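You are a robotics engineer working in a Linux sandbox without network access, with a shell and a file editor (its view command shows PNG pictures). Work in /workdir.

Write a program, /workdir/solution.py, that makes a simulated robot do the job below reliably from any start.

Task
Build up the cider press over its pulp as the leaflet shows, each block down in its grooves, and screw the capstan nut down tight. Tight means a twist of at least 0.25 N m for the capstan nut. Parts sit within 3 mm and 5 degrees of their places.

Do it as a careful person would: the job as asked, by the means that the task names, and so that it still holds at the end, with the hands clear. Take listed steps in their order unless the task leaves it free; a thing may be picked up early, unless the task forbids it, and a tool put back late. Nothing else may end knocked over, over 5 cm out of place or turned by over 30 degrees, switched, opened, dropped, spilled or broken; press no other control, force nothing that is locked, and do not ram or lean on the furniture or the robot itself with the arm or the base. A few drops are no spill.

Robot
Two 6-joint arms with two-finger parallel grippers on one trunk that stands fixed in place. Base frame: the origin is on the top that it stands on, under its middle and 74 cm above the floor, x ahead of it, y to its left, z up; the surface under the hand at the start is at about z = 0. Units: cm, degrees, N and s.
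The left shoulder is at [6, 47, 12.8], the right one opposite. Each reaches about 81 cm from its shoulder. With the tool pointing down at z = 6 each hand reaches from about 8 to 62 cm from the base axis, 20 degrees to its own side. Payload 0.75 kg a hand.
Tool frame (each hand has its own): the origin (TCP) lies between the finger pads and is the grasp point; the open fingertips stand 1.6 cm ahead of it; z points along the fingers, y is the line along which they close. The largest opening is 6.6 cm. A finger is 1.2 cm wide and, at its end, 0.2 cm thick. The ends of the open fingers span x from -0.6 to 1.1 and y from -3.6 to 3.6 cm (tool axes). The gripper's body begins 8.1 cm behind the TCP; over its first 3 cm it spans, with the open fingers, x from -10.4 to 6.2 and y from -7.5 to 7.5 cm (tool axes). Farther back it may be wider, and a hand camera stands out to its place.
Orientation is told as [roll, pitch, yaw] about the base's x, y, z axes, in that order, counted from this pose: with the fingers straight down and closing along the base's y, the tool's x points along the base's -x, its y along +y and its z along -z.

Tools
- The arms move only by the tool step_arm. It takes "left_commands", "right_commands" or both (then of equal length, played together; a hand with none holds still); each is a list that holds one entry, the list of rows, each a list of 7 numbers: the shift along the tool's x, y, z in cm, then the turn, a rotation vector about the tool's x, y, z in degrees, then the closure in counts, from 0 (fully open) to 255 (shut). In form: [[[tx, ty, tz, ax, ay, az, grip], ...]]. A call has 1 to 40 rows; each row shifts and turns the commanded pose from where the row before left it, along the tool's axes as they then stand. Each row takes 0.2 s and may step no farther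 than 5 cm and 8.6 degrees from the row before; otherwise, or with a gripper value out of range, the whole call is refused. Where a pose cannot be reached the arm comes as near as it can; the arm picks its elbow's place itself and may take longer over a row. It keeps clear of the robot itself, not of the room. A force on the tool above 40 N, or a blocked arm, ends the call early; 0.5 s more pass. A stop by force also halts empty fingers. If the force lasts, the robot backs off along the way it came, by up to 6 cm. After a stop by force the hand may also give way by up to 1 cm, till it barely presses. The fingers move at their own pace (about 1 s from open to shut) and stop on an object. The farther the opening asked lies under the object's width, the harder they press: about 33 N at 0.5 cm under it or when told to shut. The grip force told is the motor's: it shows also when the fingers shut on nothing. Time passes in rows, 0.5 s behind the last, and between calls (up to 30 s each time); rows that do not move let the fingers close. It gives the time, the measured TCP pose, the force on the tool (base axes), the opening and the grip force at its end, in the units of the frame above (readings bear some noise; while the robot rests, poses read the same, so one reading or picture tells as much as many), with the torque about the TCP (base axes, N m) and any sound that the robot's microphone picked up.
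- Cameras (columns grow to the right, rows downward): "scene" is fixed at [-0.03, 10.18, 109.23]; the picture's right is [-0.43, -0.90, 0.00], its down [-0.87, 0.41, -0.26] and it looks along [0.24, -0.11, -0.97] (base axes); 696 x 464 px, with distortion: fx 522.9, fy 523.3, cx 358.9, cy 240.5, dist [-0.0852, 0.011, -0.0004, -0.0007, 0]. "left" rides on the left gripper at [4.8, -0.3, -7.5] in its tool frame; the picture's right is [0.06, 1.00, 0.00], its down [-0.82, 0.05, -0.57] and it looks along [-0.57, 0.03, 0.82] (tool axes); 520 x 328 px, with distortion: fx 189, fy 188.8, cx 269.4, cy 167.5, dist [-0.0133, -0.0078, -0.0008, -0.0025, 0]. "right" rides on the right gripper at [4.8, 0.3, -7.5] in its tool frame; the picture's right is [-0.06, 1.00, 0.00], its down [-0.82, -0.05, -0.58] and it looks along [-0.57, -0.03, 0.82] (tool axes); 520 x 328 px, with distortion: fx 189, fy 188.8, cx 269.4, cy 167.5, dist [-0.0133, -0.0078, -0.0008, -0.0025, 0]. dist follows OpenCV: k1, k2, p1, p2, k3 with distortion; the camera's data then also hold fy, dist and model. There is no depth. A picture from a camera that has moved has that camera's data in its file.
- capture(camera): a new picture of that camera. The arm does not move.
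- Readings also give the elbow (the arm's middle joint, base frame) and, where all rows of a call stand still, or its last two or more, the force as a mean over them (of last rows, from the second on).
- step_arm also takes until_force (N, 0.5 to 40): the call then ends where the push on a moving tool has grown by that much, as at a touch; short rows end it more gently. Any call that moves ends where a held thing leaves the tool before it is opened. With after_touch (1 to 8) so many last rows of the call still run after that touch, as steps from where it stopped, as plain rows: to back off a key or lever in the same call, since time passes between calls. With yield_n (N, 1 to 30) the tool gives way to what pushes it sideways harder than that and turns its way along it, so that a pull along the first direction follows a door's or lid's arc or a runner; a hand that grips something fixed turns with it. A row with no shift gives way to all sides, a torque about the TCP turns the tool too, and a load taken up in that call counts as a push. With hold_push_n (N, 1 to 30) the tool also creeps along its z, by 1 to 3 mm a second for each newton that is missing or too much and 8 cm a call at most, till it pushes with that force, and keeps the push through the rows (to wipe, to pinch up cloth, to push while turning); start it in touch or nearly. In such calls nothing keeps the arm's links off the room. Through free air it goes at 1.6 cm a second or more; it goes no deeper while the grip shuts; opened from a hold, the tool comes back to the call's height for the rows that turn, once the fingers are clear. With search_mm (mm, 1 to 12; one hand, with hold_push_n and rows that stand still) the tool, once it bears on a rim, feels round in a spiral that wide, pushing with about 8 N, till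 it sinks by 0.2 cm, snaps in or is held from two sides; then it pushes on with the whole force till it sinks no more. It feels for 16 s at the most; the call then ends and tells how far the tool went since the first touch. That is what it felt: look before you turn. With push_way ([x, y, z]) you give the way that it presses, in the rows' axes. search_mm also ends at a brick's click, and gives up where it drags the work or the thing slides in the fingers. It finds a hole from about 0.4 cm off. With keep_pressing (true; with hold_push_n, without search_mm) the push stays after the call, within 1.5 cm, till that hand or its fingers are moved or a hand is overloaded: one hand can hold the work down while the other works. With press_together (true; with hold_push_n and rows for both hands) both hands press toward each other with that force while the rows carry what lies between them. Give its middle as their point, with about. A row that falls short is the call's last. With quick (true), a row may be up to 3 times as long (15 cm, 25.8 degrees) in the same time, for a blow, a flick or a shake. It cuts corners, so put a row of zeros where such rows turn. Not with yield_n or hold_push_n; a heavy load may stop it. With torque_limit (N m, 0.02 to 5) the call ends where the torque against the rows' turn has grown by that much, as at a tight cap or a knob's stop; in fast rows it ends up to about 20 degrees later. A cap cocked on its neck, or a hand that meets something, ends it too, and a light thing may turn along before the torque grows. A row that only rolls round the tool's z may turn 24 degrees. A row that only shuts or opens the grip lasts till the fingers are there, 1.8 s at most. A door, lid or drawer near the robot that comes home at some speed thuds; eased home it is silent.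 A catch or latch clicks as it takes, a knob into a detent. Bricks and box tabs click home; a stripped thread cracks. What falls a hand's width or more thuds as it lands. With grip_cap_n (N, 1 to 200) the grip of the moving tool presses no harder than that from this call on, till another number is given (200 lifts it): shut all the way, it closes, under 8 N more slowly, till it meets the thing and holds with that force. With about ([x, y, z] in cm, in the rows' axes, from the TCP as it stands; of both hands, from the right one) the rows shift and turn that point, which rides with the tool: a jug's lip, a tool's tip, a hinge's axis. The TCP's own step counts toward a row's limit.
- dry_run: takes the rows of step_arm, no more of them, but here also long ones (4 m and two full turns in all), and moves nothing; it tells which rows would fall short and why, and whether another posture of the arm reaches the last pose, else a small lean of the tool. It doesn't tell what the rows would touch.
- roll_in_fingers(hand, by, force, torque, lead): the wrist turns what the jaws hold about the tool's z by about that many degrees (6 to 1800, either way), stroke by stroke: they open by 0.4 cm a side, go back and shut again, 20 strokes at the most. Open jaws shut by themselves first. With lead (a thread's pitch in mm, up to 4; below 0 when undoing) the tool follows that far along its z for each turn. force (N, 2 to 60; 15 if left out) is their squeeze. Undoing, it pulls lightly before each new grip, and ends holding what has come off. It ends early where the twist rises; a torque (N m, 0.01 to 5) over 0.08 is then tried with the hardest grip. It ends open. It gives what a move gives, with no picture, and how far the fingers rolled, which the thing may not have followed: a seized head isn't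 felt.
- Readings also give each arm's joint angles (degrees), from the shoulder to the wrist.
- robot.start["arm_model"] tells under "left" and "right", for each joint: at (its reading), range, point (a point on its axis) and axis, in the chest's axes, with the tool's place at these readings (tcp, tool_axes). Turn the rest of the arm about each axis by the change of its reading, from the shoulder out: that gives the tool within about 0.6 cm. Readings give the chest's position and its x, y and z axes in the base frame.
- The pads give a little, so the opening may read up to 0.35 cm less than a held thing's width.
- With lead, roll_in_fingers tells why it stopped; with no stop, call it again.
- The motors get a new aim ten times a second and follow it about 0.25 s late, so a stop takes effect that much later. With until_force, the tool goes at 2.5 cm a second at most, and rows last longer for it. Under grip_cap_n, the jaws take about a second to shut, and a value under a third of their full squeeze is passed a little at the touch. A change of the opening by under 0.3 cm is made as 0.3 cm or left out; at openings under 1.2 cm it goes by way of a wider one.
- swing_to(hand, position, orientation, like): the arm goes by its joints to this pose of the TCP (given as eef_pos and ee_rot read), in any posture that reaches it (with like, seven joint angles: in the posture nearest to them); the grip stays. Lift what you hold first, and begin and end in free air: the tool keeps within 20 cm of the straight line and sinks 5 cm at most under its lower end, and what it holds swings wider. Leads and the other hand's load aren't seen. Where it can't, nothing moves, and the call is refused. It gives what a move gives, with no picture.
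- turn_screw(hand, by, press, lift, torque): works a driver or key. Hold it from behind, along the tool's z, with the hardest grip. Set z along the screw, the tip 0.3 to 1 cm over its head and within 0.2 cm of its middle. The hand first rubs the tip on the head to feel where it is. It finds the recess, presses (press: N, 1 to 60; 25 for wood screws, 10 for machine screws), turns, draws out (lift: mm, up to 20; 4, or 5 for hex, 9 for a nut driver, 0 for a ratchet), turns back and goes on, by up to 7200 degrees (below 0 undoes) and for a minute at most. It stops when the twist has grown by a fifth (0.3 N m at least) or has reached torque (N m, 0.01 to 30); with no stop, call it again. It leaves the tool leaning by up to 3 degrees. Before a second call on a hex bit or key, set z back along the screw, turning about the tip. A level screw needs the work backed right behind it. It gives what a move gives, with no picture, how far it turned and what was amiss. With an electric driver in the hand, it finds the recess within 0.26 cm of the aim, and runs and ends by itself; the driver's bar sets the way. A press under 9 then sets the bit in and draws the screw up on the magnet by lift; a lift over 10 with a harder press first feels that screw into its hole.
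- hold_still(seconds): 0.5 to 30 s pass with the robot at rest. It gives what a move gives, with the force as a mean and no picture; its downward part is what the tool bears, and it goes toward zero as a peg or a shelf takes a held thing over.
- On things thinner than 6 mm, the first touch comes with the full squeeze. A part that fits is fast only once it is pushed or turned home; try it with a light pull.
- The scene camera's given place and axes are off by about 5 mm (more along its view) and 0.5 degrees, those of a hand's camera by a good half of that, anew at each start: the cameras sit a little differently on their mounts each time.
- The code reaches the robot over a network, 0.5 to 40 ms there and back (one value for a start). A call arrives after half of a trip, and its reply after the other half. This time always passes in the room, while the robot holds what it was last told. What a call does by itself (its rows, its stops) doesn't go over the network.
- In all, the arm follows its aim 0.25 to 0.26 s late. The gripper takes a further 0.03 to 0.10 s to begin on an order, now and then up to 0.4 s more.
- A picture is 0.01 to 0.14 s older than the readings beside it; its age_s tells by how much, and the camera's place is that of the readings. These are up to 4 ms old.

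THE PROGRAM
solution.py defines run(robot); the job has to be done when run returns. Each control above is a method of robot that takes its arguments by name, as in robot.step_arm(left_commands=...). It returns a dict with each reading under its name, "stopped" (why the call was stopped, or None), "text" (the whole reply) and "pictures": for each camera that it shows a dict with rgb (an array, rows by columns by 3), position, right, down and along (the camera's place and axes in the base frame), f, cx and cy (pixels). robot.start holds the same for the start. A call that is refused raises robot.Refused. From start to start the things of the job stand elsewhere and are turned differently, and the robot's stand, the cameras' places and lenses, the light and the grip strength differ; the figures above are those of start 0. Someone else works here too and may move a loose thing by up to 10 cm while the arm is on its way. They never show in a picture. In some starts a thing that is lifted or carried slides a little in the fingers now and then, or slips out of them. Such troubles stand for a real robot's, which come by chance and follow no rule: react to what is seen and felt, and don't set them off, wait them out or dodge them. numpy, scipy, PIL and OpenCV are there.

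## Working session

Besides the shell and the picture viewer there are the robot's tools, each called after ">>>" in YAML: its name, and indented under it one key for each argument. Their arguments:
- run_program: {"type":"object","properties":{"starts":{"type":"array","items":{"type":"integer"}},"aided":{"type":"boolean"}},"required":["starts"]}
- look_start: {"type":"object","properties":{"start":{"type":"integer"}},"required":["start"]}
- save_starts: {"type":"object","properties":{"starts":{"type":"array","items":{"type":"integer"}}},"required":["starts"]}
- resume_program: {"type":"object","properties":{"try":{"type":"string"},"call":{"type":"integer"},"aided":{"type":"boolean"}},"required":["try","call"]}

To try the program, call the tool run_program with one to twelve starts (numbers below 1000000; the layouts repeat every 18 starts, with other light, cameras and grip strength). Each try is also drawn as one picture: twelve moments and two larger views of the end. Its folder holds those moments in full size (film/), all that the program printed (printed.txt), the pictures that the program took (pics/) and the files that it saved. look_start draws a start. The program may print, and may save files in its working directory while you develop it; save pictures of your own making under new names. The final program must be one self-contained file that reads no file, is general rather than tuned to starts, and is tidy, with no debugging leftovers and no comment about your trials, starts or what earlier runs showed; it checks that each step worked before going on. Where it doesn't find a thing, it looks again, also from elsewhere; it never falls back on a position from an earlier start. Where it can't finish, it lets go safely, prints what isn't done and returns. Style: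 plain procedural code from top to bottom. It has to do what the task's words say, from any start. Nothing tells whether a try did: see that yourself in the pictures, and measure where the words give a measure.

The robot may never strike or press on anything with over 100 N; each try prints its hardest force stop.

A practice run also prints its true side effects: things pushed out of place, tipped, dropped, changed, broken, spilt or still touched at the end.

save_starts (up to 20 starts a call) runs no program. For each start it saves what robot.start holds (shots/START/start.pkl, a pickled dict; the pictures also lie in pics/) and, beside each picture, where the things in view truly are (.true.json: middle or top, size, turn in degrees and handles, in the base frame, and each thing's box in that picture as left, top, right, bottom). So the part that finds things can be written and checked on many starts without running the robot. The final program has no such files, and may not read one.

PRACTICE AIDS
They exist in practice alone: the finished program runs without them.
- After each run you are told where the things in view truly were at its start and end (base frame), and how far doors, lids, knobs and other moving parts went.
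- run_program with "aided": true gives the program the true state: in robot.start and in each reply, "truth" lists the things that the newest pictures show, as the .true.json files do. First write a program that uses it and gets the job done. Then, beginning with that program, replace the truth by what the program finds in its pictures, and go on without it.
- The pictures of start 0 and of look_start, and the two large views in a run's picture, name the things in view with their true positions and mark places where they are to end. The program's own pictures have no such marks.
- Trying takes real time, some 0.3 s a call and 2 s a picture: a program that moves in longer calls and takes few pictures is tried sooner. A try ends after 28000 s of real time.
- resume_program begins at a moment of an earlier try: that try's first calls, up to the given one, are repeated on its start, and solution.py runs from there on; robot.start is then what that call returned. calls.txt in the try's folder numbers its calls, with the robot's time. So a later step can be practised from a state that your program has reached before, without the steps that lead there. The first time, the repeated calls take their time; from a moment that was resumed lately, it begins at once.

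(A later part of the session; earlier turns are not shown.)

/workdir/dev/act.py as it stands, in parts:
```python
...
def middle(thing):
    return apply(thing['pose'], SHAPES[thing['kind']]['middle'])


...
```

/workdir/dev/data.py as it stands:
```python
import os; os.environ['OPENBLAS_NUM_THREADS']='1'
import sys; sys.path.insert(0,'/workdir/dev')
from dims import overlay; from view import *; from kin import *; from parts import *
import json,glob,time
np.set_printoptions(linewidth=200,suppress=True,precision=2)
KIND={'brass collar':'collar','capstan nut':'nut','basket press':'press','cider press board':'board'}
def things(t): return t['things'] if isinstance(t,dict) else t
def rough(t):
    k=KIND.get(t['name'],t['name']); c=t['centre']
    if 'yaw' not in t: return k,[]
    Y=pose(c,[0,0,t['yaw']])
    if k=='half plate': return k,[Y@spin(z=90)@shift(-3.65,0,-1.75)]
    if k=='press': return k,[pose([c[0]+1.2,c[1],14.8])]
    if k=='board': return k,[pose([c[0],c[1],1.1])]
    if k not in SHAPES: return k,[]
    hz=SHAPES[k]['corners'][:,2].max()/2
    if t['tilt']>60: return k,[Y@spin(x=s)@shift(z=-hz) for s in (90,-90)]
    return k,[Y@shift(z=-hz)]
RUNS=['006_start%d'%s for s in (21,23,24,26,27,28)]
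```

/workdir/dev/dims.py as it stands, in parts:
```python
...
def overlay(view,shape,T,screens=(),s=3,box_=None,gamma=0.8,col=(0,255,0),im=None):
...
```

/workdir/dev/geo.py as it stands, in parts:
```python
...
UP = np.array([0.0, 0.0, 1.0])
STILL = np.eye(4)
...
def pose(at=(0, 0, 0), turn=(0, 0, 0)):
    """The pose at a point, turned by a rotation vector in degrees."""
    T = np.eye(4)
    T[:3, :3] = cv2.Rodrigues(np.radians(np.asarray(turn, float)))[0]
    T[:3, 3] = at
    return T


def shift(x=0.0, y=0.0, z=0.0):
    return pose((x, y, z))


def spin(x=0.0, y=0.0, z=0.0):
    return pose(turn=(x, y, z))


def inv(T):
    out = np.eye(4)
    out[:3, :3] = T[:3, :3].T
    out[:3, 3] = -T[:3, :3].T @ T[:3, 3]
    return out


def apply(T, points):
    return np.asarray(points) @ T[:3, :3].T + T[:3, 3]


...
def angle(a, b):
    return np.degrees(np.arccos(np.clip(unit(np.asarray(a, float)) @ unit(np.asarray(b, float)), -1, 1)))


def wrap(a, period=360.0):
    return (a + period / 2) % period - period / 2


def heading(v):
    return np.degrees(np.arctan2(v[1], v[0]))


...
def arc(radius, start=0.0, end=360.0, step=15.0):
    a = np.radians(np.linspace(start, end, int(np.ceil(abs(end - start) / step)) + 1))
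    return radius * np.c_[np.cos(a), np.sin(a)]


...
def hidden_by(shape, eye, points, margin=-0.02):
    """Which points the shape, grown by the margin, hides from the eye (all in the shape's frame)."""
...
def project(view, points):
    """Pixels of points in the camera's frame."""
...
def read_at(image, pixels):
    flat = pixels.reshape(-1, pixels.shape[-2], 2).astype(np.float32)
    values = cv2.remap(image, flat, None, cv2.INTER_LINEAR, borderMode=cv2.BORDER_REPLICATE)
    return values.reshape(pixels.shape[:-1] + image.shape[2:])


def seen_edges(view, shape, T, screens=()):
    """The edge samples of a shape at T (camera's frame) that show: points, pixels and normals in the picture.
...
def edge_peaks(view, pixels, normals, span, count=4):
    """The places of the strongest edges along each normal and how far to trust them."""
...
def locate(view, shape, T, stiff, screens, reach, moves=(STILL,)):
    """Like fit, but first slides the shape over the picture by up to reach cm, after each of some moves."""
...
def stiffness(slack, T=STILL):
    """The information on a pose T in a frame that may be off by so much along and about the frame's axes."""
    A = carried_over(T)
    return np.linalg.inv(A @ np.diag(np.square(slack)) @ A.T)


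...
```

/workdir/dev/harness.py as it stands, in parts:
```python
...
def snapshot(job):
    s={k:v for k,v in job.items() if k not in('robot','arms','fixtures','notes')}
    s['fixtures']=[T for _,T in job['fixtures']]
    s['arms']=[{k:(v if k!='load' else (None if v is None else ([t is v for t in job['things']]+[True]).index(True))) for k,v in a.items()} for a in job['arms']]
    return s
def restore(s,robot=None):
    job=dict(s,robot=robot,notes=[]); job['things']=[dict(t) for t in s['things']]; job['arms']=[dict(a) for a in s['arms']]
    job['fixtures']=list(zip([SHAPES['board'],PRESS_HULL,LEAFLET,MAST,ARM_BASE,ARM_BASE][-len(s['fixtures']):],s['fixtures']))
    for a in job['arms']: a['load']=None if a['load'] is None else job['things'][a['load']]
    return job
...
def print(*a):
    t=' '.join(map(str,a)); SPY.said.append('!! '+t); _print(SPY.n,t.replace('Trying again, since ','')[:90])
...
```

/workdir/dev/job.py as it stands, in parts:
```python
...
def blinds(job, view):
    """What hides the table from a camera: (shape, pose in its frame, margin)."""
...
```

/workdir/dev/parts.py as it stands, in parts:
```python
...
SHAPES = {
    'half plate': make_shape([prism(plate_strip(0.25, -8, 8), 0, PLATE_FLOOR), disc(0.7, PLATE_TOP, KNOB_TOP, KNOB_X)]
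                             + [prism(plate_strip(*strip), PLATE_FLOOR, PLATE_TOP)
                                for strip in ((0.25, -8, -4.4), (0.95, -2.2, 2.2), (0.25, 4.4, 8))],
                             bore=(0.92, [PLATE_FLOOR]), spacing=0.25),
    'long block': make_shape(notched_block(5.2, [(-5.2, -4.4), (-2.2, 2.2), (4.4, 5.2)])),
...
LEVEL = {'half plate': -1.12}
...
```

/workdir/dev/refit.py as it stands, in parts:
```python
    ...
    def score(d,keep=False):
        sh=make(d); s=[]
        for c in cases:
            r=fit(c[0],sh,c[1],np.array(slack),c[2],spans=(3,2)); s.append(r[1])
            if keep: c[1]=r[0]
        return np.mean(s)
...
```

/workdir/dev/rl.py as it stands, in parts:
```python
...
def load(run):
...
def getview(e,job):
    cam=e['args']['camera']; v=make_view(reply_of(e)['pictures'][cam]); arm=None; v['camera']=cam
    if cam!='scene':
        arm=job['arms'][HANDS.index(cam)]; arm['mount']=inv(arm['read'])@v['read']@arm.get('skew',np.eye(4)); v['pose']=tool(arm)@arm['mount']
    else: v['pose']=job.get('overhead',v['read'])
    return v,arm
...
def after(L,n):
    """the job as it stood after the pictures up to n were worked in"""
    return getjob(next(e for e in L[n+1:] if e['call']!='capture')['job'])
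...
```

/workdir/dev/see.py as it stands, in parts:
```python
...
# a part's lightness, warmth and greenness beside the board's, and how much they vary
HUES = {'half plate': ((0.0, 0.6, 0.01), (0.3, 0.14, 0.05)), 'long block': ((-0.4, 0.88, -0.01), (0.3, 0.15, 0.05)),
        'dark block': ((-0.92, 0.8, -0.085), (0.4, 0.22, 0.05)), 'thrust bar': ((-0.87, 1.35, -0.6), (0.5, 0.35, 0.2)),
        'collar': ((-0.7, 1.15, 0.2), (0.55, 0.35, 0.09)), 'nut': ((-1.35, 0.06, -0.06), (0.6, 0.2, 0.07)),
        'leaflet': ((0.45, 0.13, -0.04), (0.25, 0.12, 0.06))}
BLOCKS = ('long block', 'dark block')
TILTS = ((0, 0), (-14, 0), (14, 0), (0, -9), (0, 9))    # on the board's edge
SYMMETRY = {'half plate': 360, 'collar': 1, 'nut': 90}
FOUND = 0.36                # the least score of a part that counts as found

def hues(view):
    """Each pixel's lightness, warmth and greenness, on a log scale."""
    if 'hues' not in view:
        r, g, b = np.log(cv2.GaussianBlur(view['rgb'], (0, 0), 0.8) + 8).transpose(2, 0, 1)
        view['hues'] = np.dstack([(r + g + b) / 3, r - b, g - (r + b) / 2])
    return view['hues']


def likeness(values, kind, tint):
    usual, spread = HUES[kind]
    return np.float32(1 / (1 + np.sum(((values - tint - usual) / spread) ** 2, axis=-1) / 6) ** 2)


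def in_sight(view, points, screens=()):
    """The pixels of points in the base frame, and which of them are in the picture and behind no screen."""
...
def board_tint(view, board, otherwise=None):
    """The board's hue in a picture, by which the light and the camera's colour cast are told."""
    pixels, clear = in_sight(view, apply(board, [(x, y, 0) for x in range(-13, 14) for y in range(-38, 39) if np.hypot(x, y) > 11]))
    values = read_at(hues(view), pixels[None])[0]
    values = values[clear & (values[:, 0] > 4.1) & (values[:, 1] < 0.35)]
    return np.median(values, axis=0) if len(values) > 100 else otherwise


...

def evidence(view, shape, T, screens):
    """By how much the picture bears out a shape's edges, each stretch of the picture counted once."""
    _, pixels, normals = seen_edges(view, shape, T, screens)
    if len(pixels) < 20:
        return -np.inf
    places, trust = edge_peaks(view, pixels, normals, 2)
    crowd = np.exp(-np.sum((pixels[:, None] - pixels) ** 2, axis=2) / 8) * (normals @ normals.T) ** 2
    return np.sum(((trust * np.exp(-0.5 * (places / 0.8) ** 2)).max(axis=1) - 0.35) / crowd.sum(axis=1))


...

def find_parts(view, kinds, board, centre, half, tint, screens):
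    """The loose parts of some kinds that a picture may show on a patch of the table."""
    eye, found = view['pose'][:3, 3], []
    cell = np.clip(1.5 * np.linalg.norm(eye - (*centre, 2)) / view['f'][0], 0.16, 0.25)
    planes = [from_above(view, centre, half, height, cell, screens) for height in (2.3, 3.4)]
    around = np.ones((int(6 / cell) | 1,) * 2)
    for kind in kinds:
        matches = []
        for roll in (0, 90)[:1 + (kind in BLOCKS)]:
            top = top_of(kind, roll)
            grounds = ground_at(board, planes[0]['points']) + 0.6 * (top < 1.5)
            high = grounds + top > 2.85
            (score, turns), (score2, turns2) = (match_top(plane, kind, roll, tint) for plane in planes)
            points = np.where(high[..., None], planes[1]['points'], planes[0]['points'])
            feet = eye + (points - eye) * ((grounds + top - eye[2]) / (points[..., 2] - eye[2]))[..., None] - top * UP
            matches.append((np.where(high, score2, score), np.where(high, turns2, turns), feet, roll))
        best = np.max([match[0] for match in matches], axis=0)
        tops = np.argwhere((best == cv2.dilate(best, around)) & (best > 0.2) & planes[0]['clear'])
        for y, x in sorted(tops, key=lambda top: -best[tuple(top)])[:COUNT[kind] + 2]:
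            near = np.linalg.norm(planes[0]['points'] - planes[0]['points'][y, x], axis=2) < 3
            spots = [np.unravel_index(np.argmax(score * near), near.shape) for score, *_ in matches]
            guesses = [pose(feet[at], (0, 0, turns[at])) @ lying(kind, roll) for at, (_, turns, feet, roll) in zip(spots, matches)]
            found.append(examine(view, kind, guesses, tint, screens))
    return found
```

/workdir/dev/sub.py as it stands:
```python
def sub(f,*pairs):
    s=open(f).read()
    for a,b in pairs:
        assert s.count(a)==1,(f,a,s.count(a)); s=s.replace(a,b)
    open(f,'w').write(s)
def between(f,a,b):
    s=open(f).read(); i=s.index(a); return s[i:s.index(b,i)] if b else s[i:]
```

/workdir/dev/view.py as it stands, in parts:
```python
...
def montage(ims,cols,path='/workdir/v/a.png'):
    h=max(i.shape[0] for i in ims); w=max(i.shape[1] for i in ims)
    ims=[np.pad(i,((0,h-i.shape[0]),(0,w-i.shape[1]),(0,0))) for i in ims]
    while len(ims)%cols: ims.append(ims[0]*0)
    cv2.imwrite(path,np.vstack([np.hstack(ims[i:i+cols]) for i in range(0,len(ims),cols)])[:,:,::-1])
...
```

```bash
cd /workdir/dev; export OPENBLAS_NUM_THREADS=1; cat /tmp/da.log /tmp/db.log; cat > d2.py <<'E'
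from rl import *
def label(D):
    for c in D:
        for f in c['found']:
            m=apply(f['pose'],SHAPES[f['kind']]['middle']); f['true']=None
            for t in c['truth']:
                if rough(t)[0]==f['kind'] and np.linalg.norm(m-t['centre'])<2.2 and (f['kind']=='collar' or abs(wrap(heading(f['pose'][:3,0])-heading(rough(t)[1][0][:3,0]),SYMMETRY.get(f['kind'],180)))<12): f['true']=t
            f['on']=any(np.linalg.norm(m-t['centre'])<4.5 for t in c['truth'])
            f['alike']=np.where(f['clear'],likeness(f['hue'],f['kind'],0),.1).mean()
    return D
if __name__=='__main__':
  D=label([c for p in sys.argv[1:] for c in pickle.load(open(p,'rb'))]); print(len(D))
  q=lambda x,p=(0,5,25,50):np.percentile(x,p).round(2) if len(x) else []
  for cam in('scene','hand'):
    for k in LEVEL:
        F=[f for c in D if (c['cam']=='scene')==(cam=='scene') for f in c['found'] if f['kind']==k]
        T=[f for f in F if f['true'] and f['clear'].mean()>.8]; N=[f for f in F if not f['on']]
        print(cam,k,len(T),'score',q([f['score'] for f in T]),'share',q([f['share'] for f in T]),'alike',q([f['alike'] for f in T]),'| false',len(N),q([f['score'] for f in N],(100,98,90)))
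        if T: h=np.vstack([f['hue'][f['clear']] for f in T]); print('      hue',np.median(h,0),h.std(0),HUES[k])
  for c in D:
    for t,v in zip(c['truth'],c['vis']):
        if v>.8 and (np.abs(np.array(t['centre'][:2])-c['centre'])<np.array(c['half'])-4).all():
            s=max([f['score'] for f in c['found'] if f['true'] is t],default=0)
            if s<.38: print('%s/%d/%s %s t%d s%.2f;'%(c['run'][4:],c['n'],c['cam'][0],t['name'][:6],t.get('tilt',0),s),end=' ')
E
python3 d2.py /tmp/da.pkl /tmp/db.pkl
```

```text
real	14m53.579s
user	14m39.457s
sys	0m2.720s

real	16m39.796s
user	16m23.443s
sys	0m3.098s
222
scene half plate 20 score [0.53 0.53 0.57 0.6 ] share [0.61 0.61 0.65 0.71] alike [0.64 0.68 0.72 0.75] | false 44 [0.27 0.27 0.23]
      hue [0.02 0.65 0.  ] [0.25 0.12 0.01] ((0.0, 0.6, 0.01), (0.3, 0.14, 0.05))
scene long block 18 score [0.39 0.43 0.53 0.55] share [0.52 0.55 0.62 0.69] alike [0.56 0.57 0.69 0.73] | false 38 [0.39 0.38 0.32]
      hue [-0.38  0.91 -0.  ] [0.29 0.11 0.02] ((-0.4, 0.88, -0.01), (0.3, 0.15, 0.05))
scene dark block 28 score [0.32 0.37 0.48 0.61] share [0.62 0.64 0.67 0.71] alike [0.24 0.32 0.55 0.71] | false 18 [0.27 0.27 0.23]
      hue [-1.13  0.86 -0.09] [0.37 0.14 0.04] ((-0.92, 0.8, -0.085), (0.4, 0.22, 0.05))
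scene thrust bar 16 score [0.68 0.7  0.72 0.73] share [0.73 0.73 0.75 0.78] alike [0.87 0.87 0.89 0.92] | false 0 []
      hue [-0.81  1.31 -0.61] [0.11 0.14 0.06] ((-0.87, 1.35, -0.6), (0.5, 0.35, 0.2))
scene collar 16 score [0.48 0.49 0.62 0.67] share [0.62 0.66 0.7  0.72] alike [0.46 0.47 0.85 0.88] | false 0 []
      hue [-0.73  1.08  0.18] [0.17 0.16 0.05] ((-0.7, 1.15, 0.2), (0.55, 0.35, 0.09))
scene nut 15 score [0.51 0.52 0.52 0.55] share [0.56 0.56 0.6  0.63] alike [0.67 0.7  0.78 0.81] | false 0 []
      hue [-1.57  0.04 -0.05] [0.23 0.13 0.02] ((-1.35, 0.06, -0.06), (0.6, 0.2, 0.07))
hand half plate 11 score [0.49 0.5  0.55 0.57] share [0.63 0.63 0.66 0.72] alike [0.59 0.59 0.62 0.66] | false 104 [0.28 0.26 0.22]
      hue [0.09 0.59 0.01] [0.28 0.14 0.02] ((0.0, 0.6, 0.01), (0.3, 0.14, 0.05))
hand long block 31 score [0.26 0.42 0.54 0.57] share [0.49 0.58 0.7  0.73] alike [0.3  0.35 0.55 0.66] | false 268 [0.52 0.46 0.41]
      hue [-0.33  0.91 -0.  ] [0.4  0.16 0.03] ((-0.4, 0.88, -0.01), (0.3, 0.15, 0.05))
hand dark block 49 score [0.22 0.28 0.36 0.53] share [0.3  0.45 0.64 0.69] alike [0.17 0.19 0.44 0.57] | false 102 [0.31 0.3  0.28]
      hue [-1.22  0.85 -0.09] [0.47 0.18 0.05] ((-0.92, 0.8, -0.085), (0.4, 0.22, 0.05))
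hand thrust bar 12 score [0.29 0.43 0.69 0.71] share [0.69 0.72 0.75 0.82] alike [0.13 0.3  0.84 0.91] | false 0 []
      hue [-0.73  1.38 -0.64] [0.34 0.31 0.12] ((-0.87, 1.35, -0.6), (0.5, 0.35, 0.2))
hand collar 44 score [0.28 0.37 0.48 0.54] share [0.5  0.53 0.64 0.7 ] alike [0.21 0.35 0.48 0.65] | false 0 []
      hue [-0.7   1.37  0.26] [0.35 0.26 0.06] ((-0.7, 1.15, 0.2), (0.55, 0.35, 0.09))
hand nut 37 score [0.27 0.3  0.38 0.55] share [0.33 0.37 0.45 0.64] alike [0.45 0.56 0.71 0.76] | false 0 []
      hue [-1.62  0.04 -0.06] [0.43 0.07 0.02] ((-1.35, 0.06, -0.06), (0.6, 0.2, 0.07))
13/95/r dark b t0 s0.36; 13/95/r dark b t0 s0.36; 13/114/r dark b t0 s0.26; 38/3/s capsta t23 s0.00; 38/135/r capsta t24 s0.30; 38/177/r dark b t0 s0.33; 38/315/s capsta t24 s0.00; 41/3/s long b t0 s0.00; 41/63/s long b t0 s0.00; 41/127/r brass  t0 s0.28; 41/167/r dark b t90 s0.00; 41/187/r dark b t90 s0.00; 45/105/r long b t90 s0.00; 45/209/r dark b t90 s0.00; 1/92/r dark b t0 s0.00; 1/168/r dark b t0 s0.37; 4/148/r dark b t0 s0.31; 42/76/r long b t12 s0.26; 42/308/r capsta t180 s0.27; 42/397/r capsta t180 s0.28; 42/405/r capsta t180 s0.35; 42/409/r capsta t180 s0.35; 42/411/r capsta t180 s0.36; 42/413/r capsta t180 s0.38; 42/415/r capsta t180 s0.37; 43/3/s dark b t0 s0.33; 43/165/s dark b t0 s0.32; 39/136/r dark b t0 s0.29; 39/155/r long b t90 s0.00; 39/157/r long b t90 s0.00; 39/338/s long b t90 s0.00; 39/340/r long b t90 s0.00; 
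```

```bash
cd /workdir/dev; export OPENBLAS_NUM_THREADS=1; cat > d3.py <<'E'
# cache: per picture the view's pose, screens and tint
from d1 import *
from d2 import label
if __name__=='__main__':
    D=label([c for p in('/tmp/da.pkl','/tmp/db.pkl') for c in pickle.load(open(p,'rb'))]); runs=list(dict.fromkeys(c['run'] for c in D))
    for r in runs:
        L=load(r)
        for c in D:
            if c['run']==r:
                e=L[c['n']]; j=after(L,e['n']); j0=restore(e['job']); j['things']=j0['things'] if j0['press'] else []
                s=snapshot(j); c['job']=s; c['entry']={k:e[k] for k in('args','reply','file')}
    pickle.dump(D,open('/workdir/dev/labelled.pkl','wb'))
E
python3 d3.py; cat > d4.py <<'E'
from d1 import *
D=pickle.load(open('/workdir/dev/labelled.pkl','rb'))
def setup(c):
    j=restore(c['job']); v,_=getview(c['entry'],j); return j,v,blinds(j,v),board_tint(v,j['board']['pose'],j['tint'])
def tile(c,kind,T,text='',marks=True):
    j,v,scr,tint=setup(c); p=project(v,apply(inv(v['pose'])@T,SHAPES[kind]['corners'])); m=p.mean(0); h=max(25,np.abs(p-m).max()*1.3)
    b=[int(max(0,m[0]-h)),int(max(0,m[1]-h))]; b+= [int(min(v['rgb'].shape[1],b[0]+2*h)),int(min(v['rgb'].shape[0],b[1]+2*h))]
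    s=220/(2*h); im=overlay(v,SHAPES[kind],inv(v['pose'])@(T if marks else shift(z=999)),scr,s=s,box_=b,gamma=.7)[:220,:220].copy(); cv2.putText(im,text,(2,14),0,.45,(255,255,0),1); return im
if __name__=='__main__':
    N=sorted([(f['score'],i,f) for i,c in enumerate(D) for f in c['found'] if not f['on']],key=lambda x:-x[0]); ims=[]; per={}
    for s,i,f in N:
        key=(D[i]['run'],*(f['pose'][:2,3]//6)); 
        if key in per: continue
        per[key]=1; ims.append(tile(D[i],f['kind'],f['pose'],'%s/%d %.2f'%(D[i]['run'][4:],D[i]['n'],s)))
        if len(ims)==12: break
    for r,n,k in(('021:38',3,'nut'),('021:38',135,'nut'),('021:41',3,'long block'),('020:1',92,'dark block'),('021:42',76,'long block'),('020:13',114,'dark block')):
        c=[c for c in D if c['run']==r and c['n']==n][0]; T=[t for t in c['truth'] if rough(t)[0]==k]
        t=min(T,key=lambda t:max([f['score'] for f in c['found'] if f['true'] is t],default=0)+9*(np.abs(np.array(t['centre'][:2])-c['centre'])>c['half']).any()); ims.append(tile(c,k,rough(t)[1][0],'%s/%d miss'%(r,n),False))
    montage(ims,6)
E
python3 d4.py
```

```text
(no output)
```

View /workdir/v/a.png

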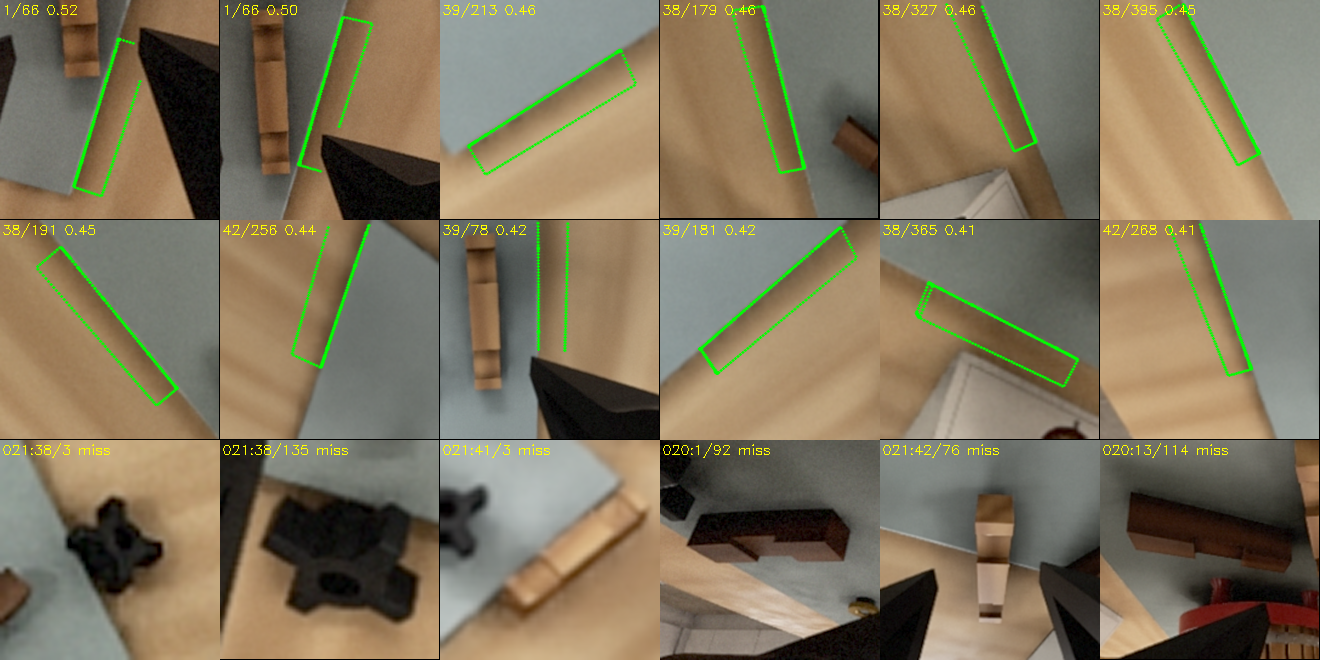

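```bash
cd /workdir/dev; export OPENBLAS_NUM_THREADS=1; cat > d5.py <<'E'
from d4 import *
for c in D:
    j,v,scr,tint=setup(c)
    for f in c['found']:
        sh=SHAPES[f['kind']]; T=inv(v['pose'])@f['pose']; pts,px,n=seen_edges(v,sh,T,scr)
        if len(px)<12: f['px']=None; continue
        places,trust=edge_peaks(v,px,n,2); f['px'],f['n']=px,n; f['f']=(trust*np.exp(-.5*(places/.8)**2)).max(1)
        # outline: a point 2px outside is not on the part
        rays=lambda p:np.c_[(p-project(v,apply(T,pts)))/v['f']*apply(T,pts)[:,2:],np.zeros(len(p))]+apply(T,pts)
        eye=inv(T)[:3,3]; hit=[hidden_by(sh,eye,apply(inv(T),rays(px+s*1.5*n)*1.6),0) for s in(1,-1)]; f['sil']=hit[0]^hit[1]; f['out']=n*np.where(hit[0],-1,1)[:,None]
        f['total']=len(seen_edges(v,sh,T)[0])
pickle.dump(D,open('labelled.pkl','wb'))
E
python3 d5.py; cat > d6.py <<'E'
from d4 import *
import scipy.linalg as sl
def feat(f):
    px,n,fd=f['px'],f['n'],f['f']; w=1/(np.exp(-np.sum((px[:,None]-px)**2,2)/8)*(n@n.T)**2).sum(1)
    F={'share':f['share'],'crowd':w@fd/w.sum()}
    A=(n.T*w)@n+1e-6*np.eye(2); F['eig']=sl.eigh((n.T*w*fd)@n,A,eigvals_only=True)[0]
    m=px-w@px/w.sum(); dirs=arc(1,step=22.5)[:-1]; side=(m@dirs.T>0)*w[:,None]; F['half']=(fd@side/(side.sum(0)+1e-6)).min()
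    s=f['sil']; F['sil']=(w*s)@fd/((w*s).sum()+1e-6)
    side=(f['out']@dirs.T>.5)*(w*s)[:,None]; F['silmin']=((fd@side+.4*2)/(side.sum(0)+2)).min()
    F['eh']=min(F['eig'],F['half']); F['ehm']=np.sqrt(F['eig']*F['half']); F['mix']=(F['silmin']+F['crowd'])/2
    return F
H=dict(HUES); H['dark block']=((-1.25,.85,-.09),(.65,.25,.06)); H['nut']=((-1.55,.05,-.06),(.65,.2,.07)); H['long block']=((-.35,.9,0),(.4,.18,.05)); H['collar']=((-.7,1.3,.24),(.55,.4,.1))
def alike(f): u,s=H[f['kind']]; return np.where(f['clear'],1/(1+np.sum(((f['hue']-u)/s)**2,-1)/6)**2,.1).mean()
for c in D:
    for f in c['found']:
        if f['px'] is not None and len(f['px'])>30: f['F']=feat(f); f['al']=alike(f)
        else: f['F']=None
A=[(c,f) for c in D for f in c['found'] if f['F']]
up=lambda f:f['true'] and f['clear'].mean()>.8 and f['true'].get('tilt',0)<120 and f['share']>.45
for key in A[0][1]['F']:
    sc=lambda f:f['F'][key]*np.sqrt(f['al']); out=key.ljust(7)
    for k in LEVEL:
        T=[sc(f) for c,f in A if f['kind']==k and up(f)]; N=[sc(f) for c,f in A if f['kind']==k and not f['on']] or [0]
        out+=' | %s %.2f %.2f %.2f > %.2f %.2f'%(k[0],*np.percentile(T,(0,5,25)),*np.percentile(N,(100,98)))
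    m=[sc(f)-max([sc(g) for g in c['found'] if g['F'] and g['kind']!=f['kind'] and np.linalg.norm(g['pose'][:3,3]-f['pose'][:3,3])<3.5],default=0) for c,f in A if up(f)]
    print(out,' margin',np.percentile(m,(0,2,10)).round(2))
E
python3 d6.py
```

```text
share   | h 0.49 0.52 0.56 > 0.28 0.28 | l 0.29 0.46 0.56 > 0.55 0.49 | d 0.31 0.41 0.53 > 0.33 0.32 | t 0.30 0.58 0.71 > 0.00 0.00 | c 0.27 0.42 0.56 > 0.00 0.00 | n 0.46 0.52 0.55 > 0.00 0.00  margin [0.01 0.13 0.24]
crowd   | h 0.51 0.55 0.59 > 0.28 0.25 | l 0.30 0.49 0.58 > 0.41 0.36 | d 0.36 0.43 0.56 > 0.29 0.28 | t 0.31 0.61 0.76 > 0.00 0.00 | c 0.31 0.47 0.62 > 0.00 0.00 | n 0.51 0.57 0.61 > 0.00 0.00  margin [0.01 0.14 0.24]
eig     | h 0.48 0.51 0.56 > 0.19 0.18 | l 0.24 0.41 0.53 > 0.29 0.22 | d 0.20 0.40 0.50 > 0.27 0.22 | t 0.30 0.59 0.73 > 0.00 0.00 | c 0.27 0.37 0.57 > 0.00 0.00 | n 0.47 0.51 0.59 > 0.00 0.00  margin [-0.09  0.11  0.24]
half    | h 0.46 0.48 0.56 > 0.15 0.13 | l 0.23 0.41 0.52 > 0.31 0.26 | d 0.26 0.38 0.51 > 0.22 0.19 | t 0.29 0.56 0.69 > 0.00 0.00 | c 0.25 0.43 0.59 > 0.00 0.00 | n 0.45 0.48 0.55 > 0.00 0.00  margin [-0.04  0.13  0.24]
sil     | h 0.48 0.54 0.64 > 0.41 0.39 | l 0.34 0.47 0.61 > 0.42 0.39 | d 0.37 0.47 0.60 > 0.33 0.29 | t 0.28 0.60 0.81 > 0.00 0.00 | c 0.31 0.52 0.64 > 0.00 0.00 | n 0.47 0.61 0.67 > 0.00 0.00  margin [0.02 0.16 0.26]
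silmin  | h 0.32 0.34 0.45 > 0.15 0.12 | l 0.13 0.23 0.37 > 0.20 0.17 | d 0.09 0.29 0.38 > 0.19 0.13 | t 0.14 0.34 0.58 > 0.00 0.00 | c 0.18 0.23 0.40 > 0.00 0.00 | n 0.32 0.45 0.53 > 0.00 0.00  margin [-0.29  0.05  0.15]
eh      | h 0.46 0.48 0.55 > 0.12 0.11 | l 0.23 0.39 0.51 > 0.23 0.12 | d 0.20 0.38 0.50 > 0.18 0.13 | t 0.29 0.56 0.69 > 0.00 0.00 | c 0.25 0.37 0.56 > 0.00 0.00 | n 0.45 0.48 0.55 > 0.00 0.00  margin [-0.08  0.11  0.23]
ehm     | h 0.47 0.51 0.56 > 0.14 0.14 | l 0.23 0.42 0.53 > 0.25 0.16 | d 0.25 0.40 0.52 > 0.22 0.15 | t 0.30 0.58 0.71 > 0.00 0.00 | c 0.26 0.41 0.57 > 0.00 0.00 | n 0.46 0.51 0.57 > 0.00 0.00  margin [-0.07  0.12  0.24]
mix     | h 0.41 0.46 0.53 > 0.19 0.18 | l 0.23 0.39 0.49 > 0.29 0.26 | d 0.22 0.38 0.48 > 0.22 0.20 | t 0.22 0.48 0.68 > 0.00 0.00 | c 0.25 0.35 0.52 > 0.00 0.00 | n 0.41 0.52 0.57 > 0.00 0.00  margin [-0.12  0.1   0.21]
```

```bash
cd /workdir/dev; export OPENBLAS_NUM_THREADS=1; cp see.py old/see1.py; cp job.py old/job1.py; cp act.py old/act2.py; cp plan.py old/plan2.py
python3 - <<'E'
from sub import *
sub('see.py',
(between('see.py',"HUES = {","BLOCKS = "),'''HUES = {'half plate': ((0.05, 0.62, 0.01), (0.35, 0.16, 0.05)), 'long block': ((-0.35, 0.9, 0.0), (0.4, 0.18, 0.05)),
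        'dark block': ((-1.25, 0.85, -0.09), (0.65, 0.25, 0.06)), 'thrust bar': ((-0.85, 1.35, -0.6), (0.6, 0.4, 0.22)),
        'collar': ((-0.7, 1.3, 0.24), (0.55, 0.4, 0.1)), 'nut': ((-1.55, 0.05, -0.06), (0.65, 0.2, 0.07)),
        'leaflet': ((0.45, 0.13, -0.04), (0.25, 0.12, 0.06))}
'''),
("FOUND = 0.36 ","FOUND = 0.28 "),
("TILTS = ((0, 0), (-14, 0), (14, 0), (0, -9), (0, 9))    # on the board's edge\n",""),
(between('see.py',"def evidence(","def find_parts("),'''def support(view, shape, T, screens):
    """How a picture bears out a shape's edges, each stretch of the picture counted once.

    Gives the evidence for the shape, and the share of its edges that shows on its weakest side and slant.
    """
    _, pixels, normals = seen_edges(view, shape, T, screens)
    if len(pixels) < 30:
        return -np.inf, 0.0
    places, trust = edge_peaks(view, pixels, normals, 2)
    found, ways = (trust * np.exp(-0.5 * (places / 0.8) ** 2)).max(axis=1), arc(1, step=22.5).T
    weight = 1 / np.sum(np.exp(-np.sum((pixels[:, None] - pixels) ** 2, axis=2) / 8) * (normals @ normals.T) ** 2, axis=1)
    groups = (pixels - pixels.mean(axis=0)) @ ways > 0, (normals @ ways) ** 2
    return weight @ (found - 0.35), np.sqrt(np.prod([((weight * found) @ group / (weight @ group)).min() for group in groups]))


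def rolled_over(kind, T):
    """A part's pose, and its pose the other way up unless that makes no difference."""
    centre = shift(*SHAPES[kind]['middle'])
    return [T] + [T @ centre @ spin(x=180) @ inv(centre)] * (kind not in ('thrust bar', 'collar'))


def examine(view, kind, guesses, tint, screens):
    """The loose part that best explains the picture near one of the guesses, level or tilted, with a score."""
    shape, choices = SHAPES[kind], []
    most = np.minimum(np.degrees(2 / (shape['high'] - shape['low'])[1::-1]), 20)
    for T in (T for guess in guesses for T in rolled_over(kind, guess)):
        local = inv(pose(apply(T, shape['middle']), (0, 0, heading(T[:3, 0])))) @ T
        tilts = [STILL] + [inv(local) @ spin(*most * way) @ local for way in arc(1, step=90 if kind != 'nut' else 45)[:-1]]
        found = locate(view, shape, inv(view['pose']) @ T, stiffness((0.8, 0.8, 0.5, *0.6 * most, 5), local), screens, 0.8, tilts)
        odds, share = support(view, shape, found[0], screens)
        choices.append((odds - 1.5 * (T[2, 2] < -0.5), view['pose'] @ found[0], share))
    _, T, share = max(choices, key=lambda choice: choice[0])
    pixels, clear = in_sight(view, apply(T, shape['core']), screens)
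    alike = np.where(clear, likeness(read_at(hues(view), pixels[None])[0], kind, tint), 0.1)
    return {'kind': kind, 'pose': T, 'placed': False, 'score': share * np.sqrt(alike.mean())}


'''))
E
cat > d7.py <<'E'
from d4 import *
for r,n,k in(('021:38',3,'nut'),('021:38',315,'nut'),('021:38',135,'nut'),('021:41',3,'long block'),('021:41',63,'long block'),('020:1',92,'dark block'),('021:42',76,'long block'),('020:13',114,'dark block'),('021:42',308,'nut'),('021:42',397,'nut'),('021:42',413,'nut'),('021:42',316,'nut'),('021:42',295,'nut')):
    c=[c for c in D if c['run']==r and c['n']==n][0]; j,v,scr,tint=setup(c); t0=time.time()
    F=find_parts(v,[k],j['board']['pose'],c['centre'],c['half'],tint,scr)
    print(r,n,[(t['centre'],t['yaw'],t['tilt']) for t in c['truth'] if rough(t)[0]==k],'->',[(middle(f).round(1).tolist(),round(heading(f['pose'][:3,0])),round(angle(f['pose'][:3,2],UP)),round(float(f['score']),2)) for f in F if f['score']>.15],'%.1fs'%(time.time()-t0))
E
python3 d7.py
```

```text
021:38 3 [([26.2, -41.2, 1.7], 64.0, 23)] -> [([26.7, -41.5, 1.1], 63, 21, 0.47)] 2.3s
021:38 315 [([26.1, -41.2, 1.7], 64.0, 24)] -> [([26.7, -41.4, 1.2], 61, 11, 0.37)] 2.2s
021:38 135 [([26.1, -41.2, 1.7], 64.0, 24)] -> [([26.6, -41.5, 1.1], 64, 24, 0.52)] 1.4s
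021:41 3 [([17.6, -33.5, 1.3], 88.0, 0), ([37.2, -38.3, 2.4], 140.0, 0)] -> [([24.2, -41.6, 2.1], 179, 65, 0.23), ([17.0, -36.9, 1.3], 88, 1, 0.2), ([17.2, -34.3, 1.0], -90, 91, 0.31)] 7.1s
021:41 63 [([17.6, -33.5, 1.3], 88.0, 0), ([37.2, -38.3, 2.4], 140.0, 0)] -> [([24.2, -41.6, 2.1], 179, 65, 0.24), ([17.0, -37.0, 1.3], 88, 1, 0.19), ([17.2, -34.3, 1.0], -90, 90, 0.31)] 7.0s
020:1 92 [([25.9, -30.3, 2.4], 89.0, 0), ([40.0, -15.5, 2.4], 0.0, 0)] -> [([30.3, -15.4, 2.5], -1, 1, 0.27), ([26.2, -15.4, 2.4], 0, 180, 0.41), ([22.9, -15.4, 2.4], 0, 0, 0.29), ([40.5, -15.4, 2.3], 0, 0, 0.29)] 6.0s
021:42 76 [([23.8, -14.4, 2.4], 11.0, 0), ([49.3, -26.0, 2.4], -163.0, 12)] -> [([50.2, -25.6, 2.3], 17, 7, 0.23)] 4.1s
020:13 114 [([26.5, -22.0, 2.4], 0.0, 0), ([40.0, -15.5, 2.4], 0.0, 0)] -> [([26.2, -22.5, 2.3], -180, 0, 0.58), ([33.2, -19.1, 2.3], 120, 173, 0.35), ([39.9, -16.0, 2.4], 0, 1, 0.36)] 6.3s
021:42 308 [([12.3, -7.1, 1.2], -166.0, 180)] -> [([12.8, -6.7, 0.5], 14, 179, 0.43)] 1.2s
021:42 397 [([36.3, -22.0, 2.3], -30.0, 180)] -> [([37.6, -21.7, 1.9], 61, 180, 0.46)] 1.1s
021:42 413 [([36.3, -22.0, 2.3], -30.0, 180)] -> [([37.5, -21.5, 1.9], 61, 179, 0.45)] 1.0s
021:42 316 [([12.3, -7.1, 1.2], -166.0, 180)] -> [([13.2, -7.0, 1.7], 14, 178, 0.57)] 0.9s
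021:42 295 [([16.9, -2.7, 1.4], 88.0, 8)] -> [([17.8, -2.3, 1.4], 0, 7, 0.48)] 0.9s
```

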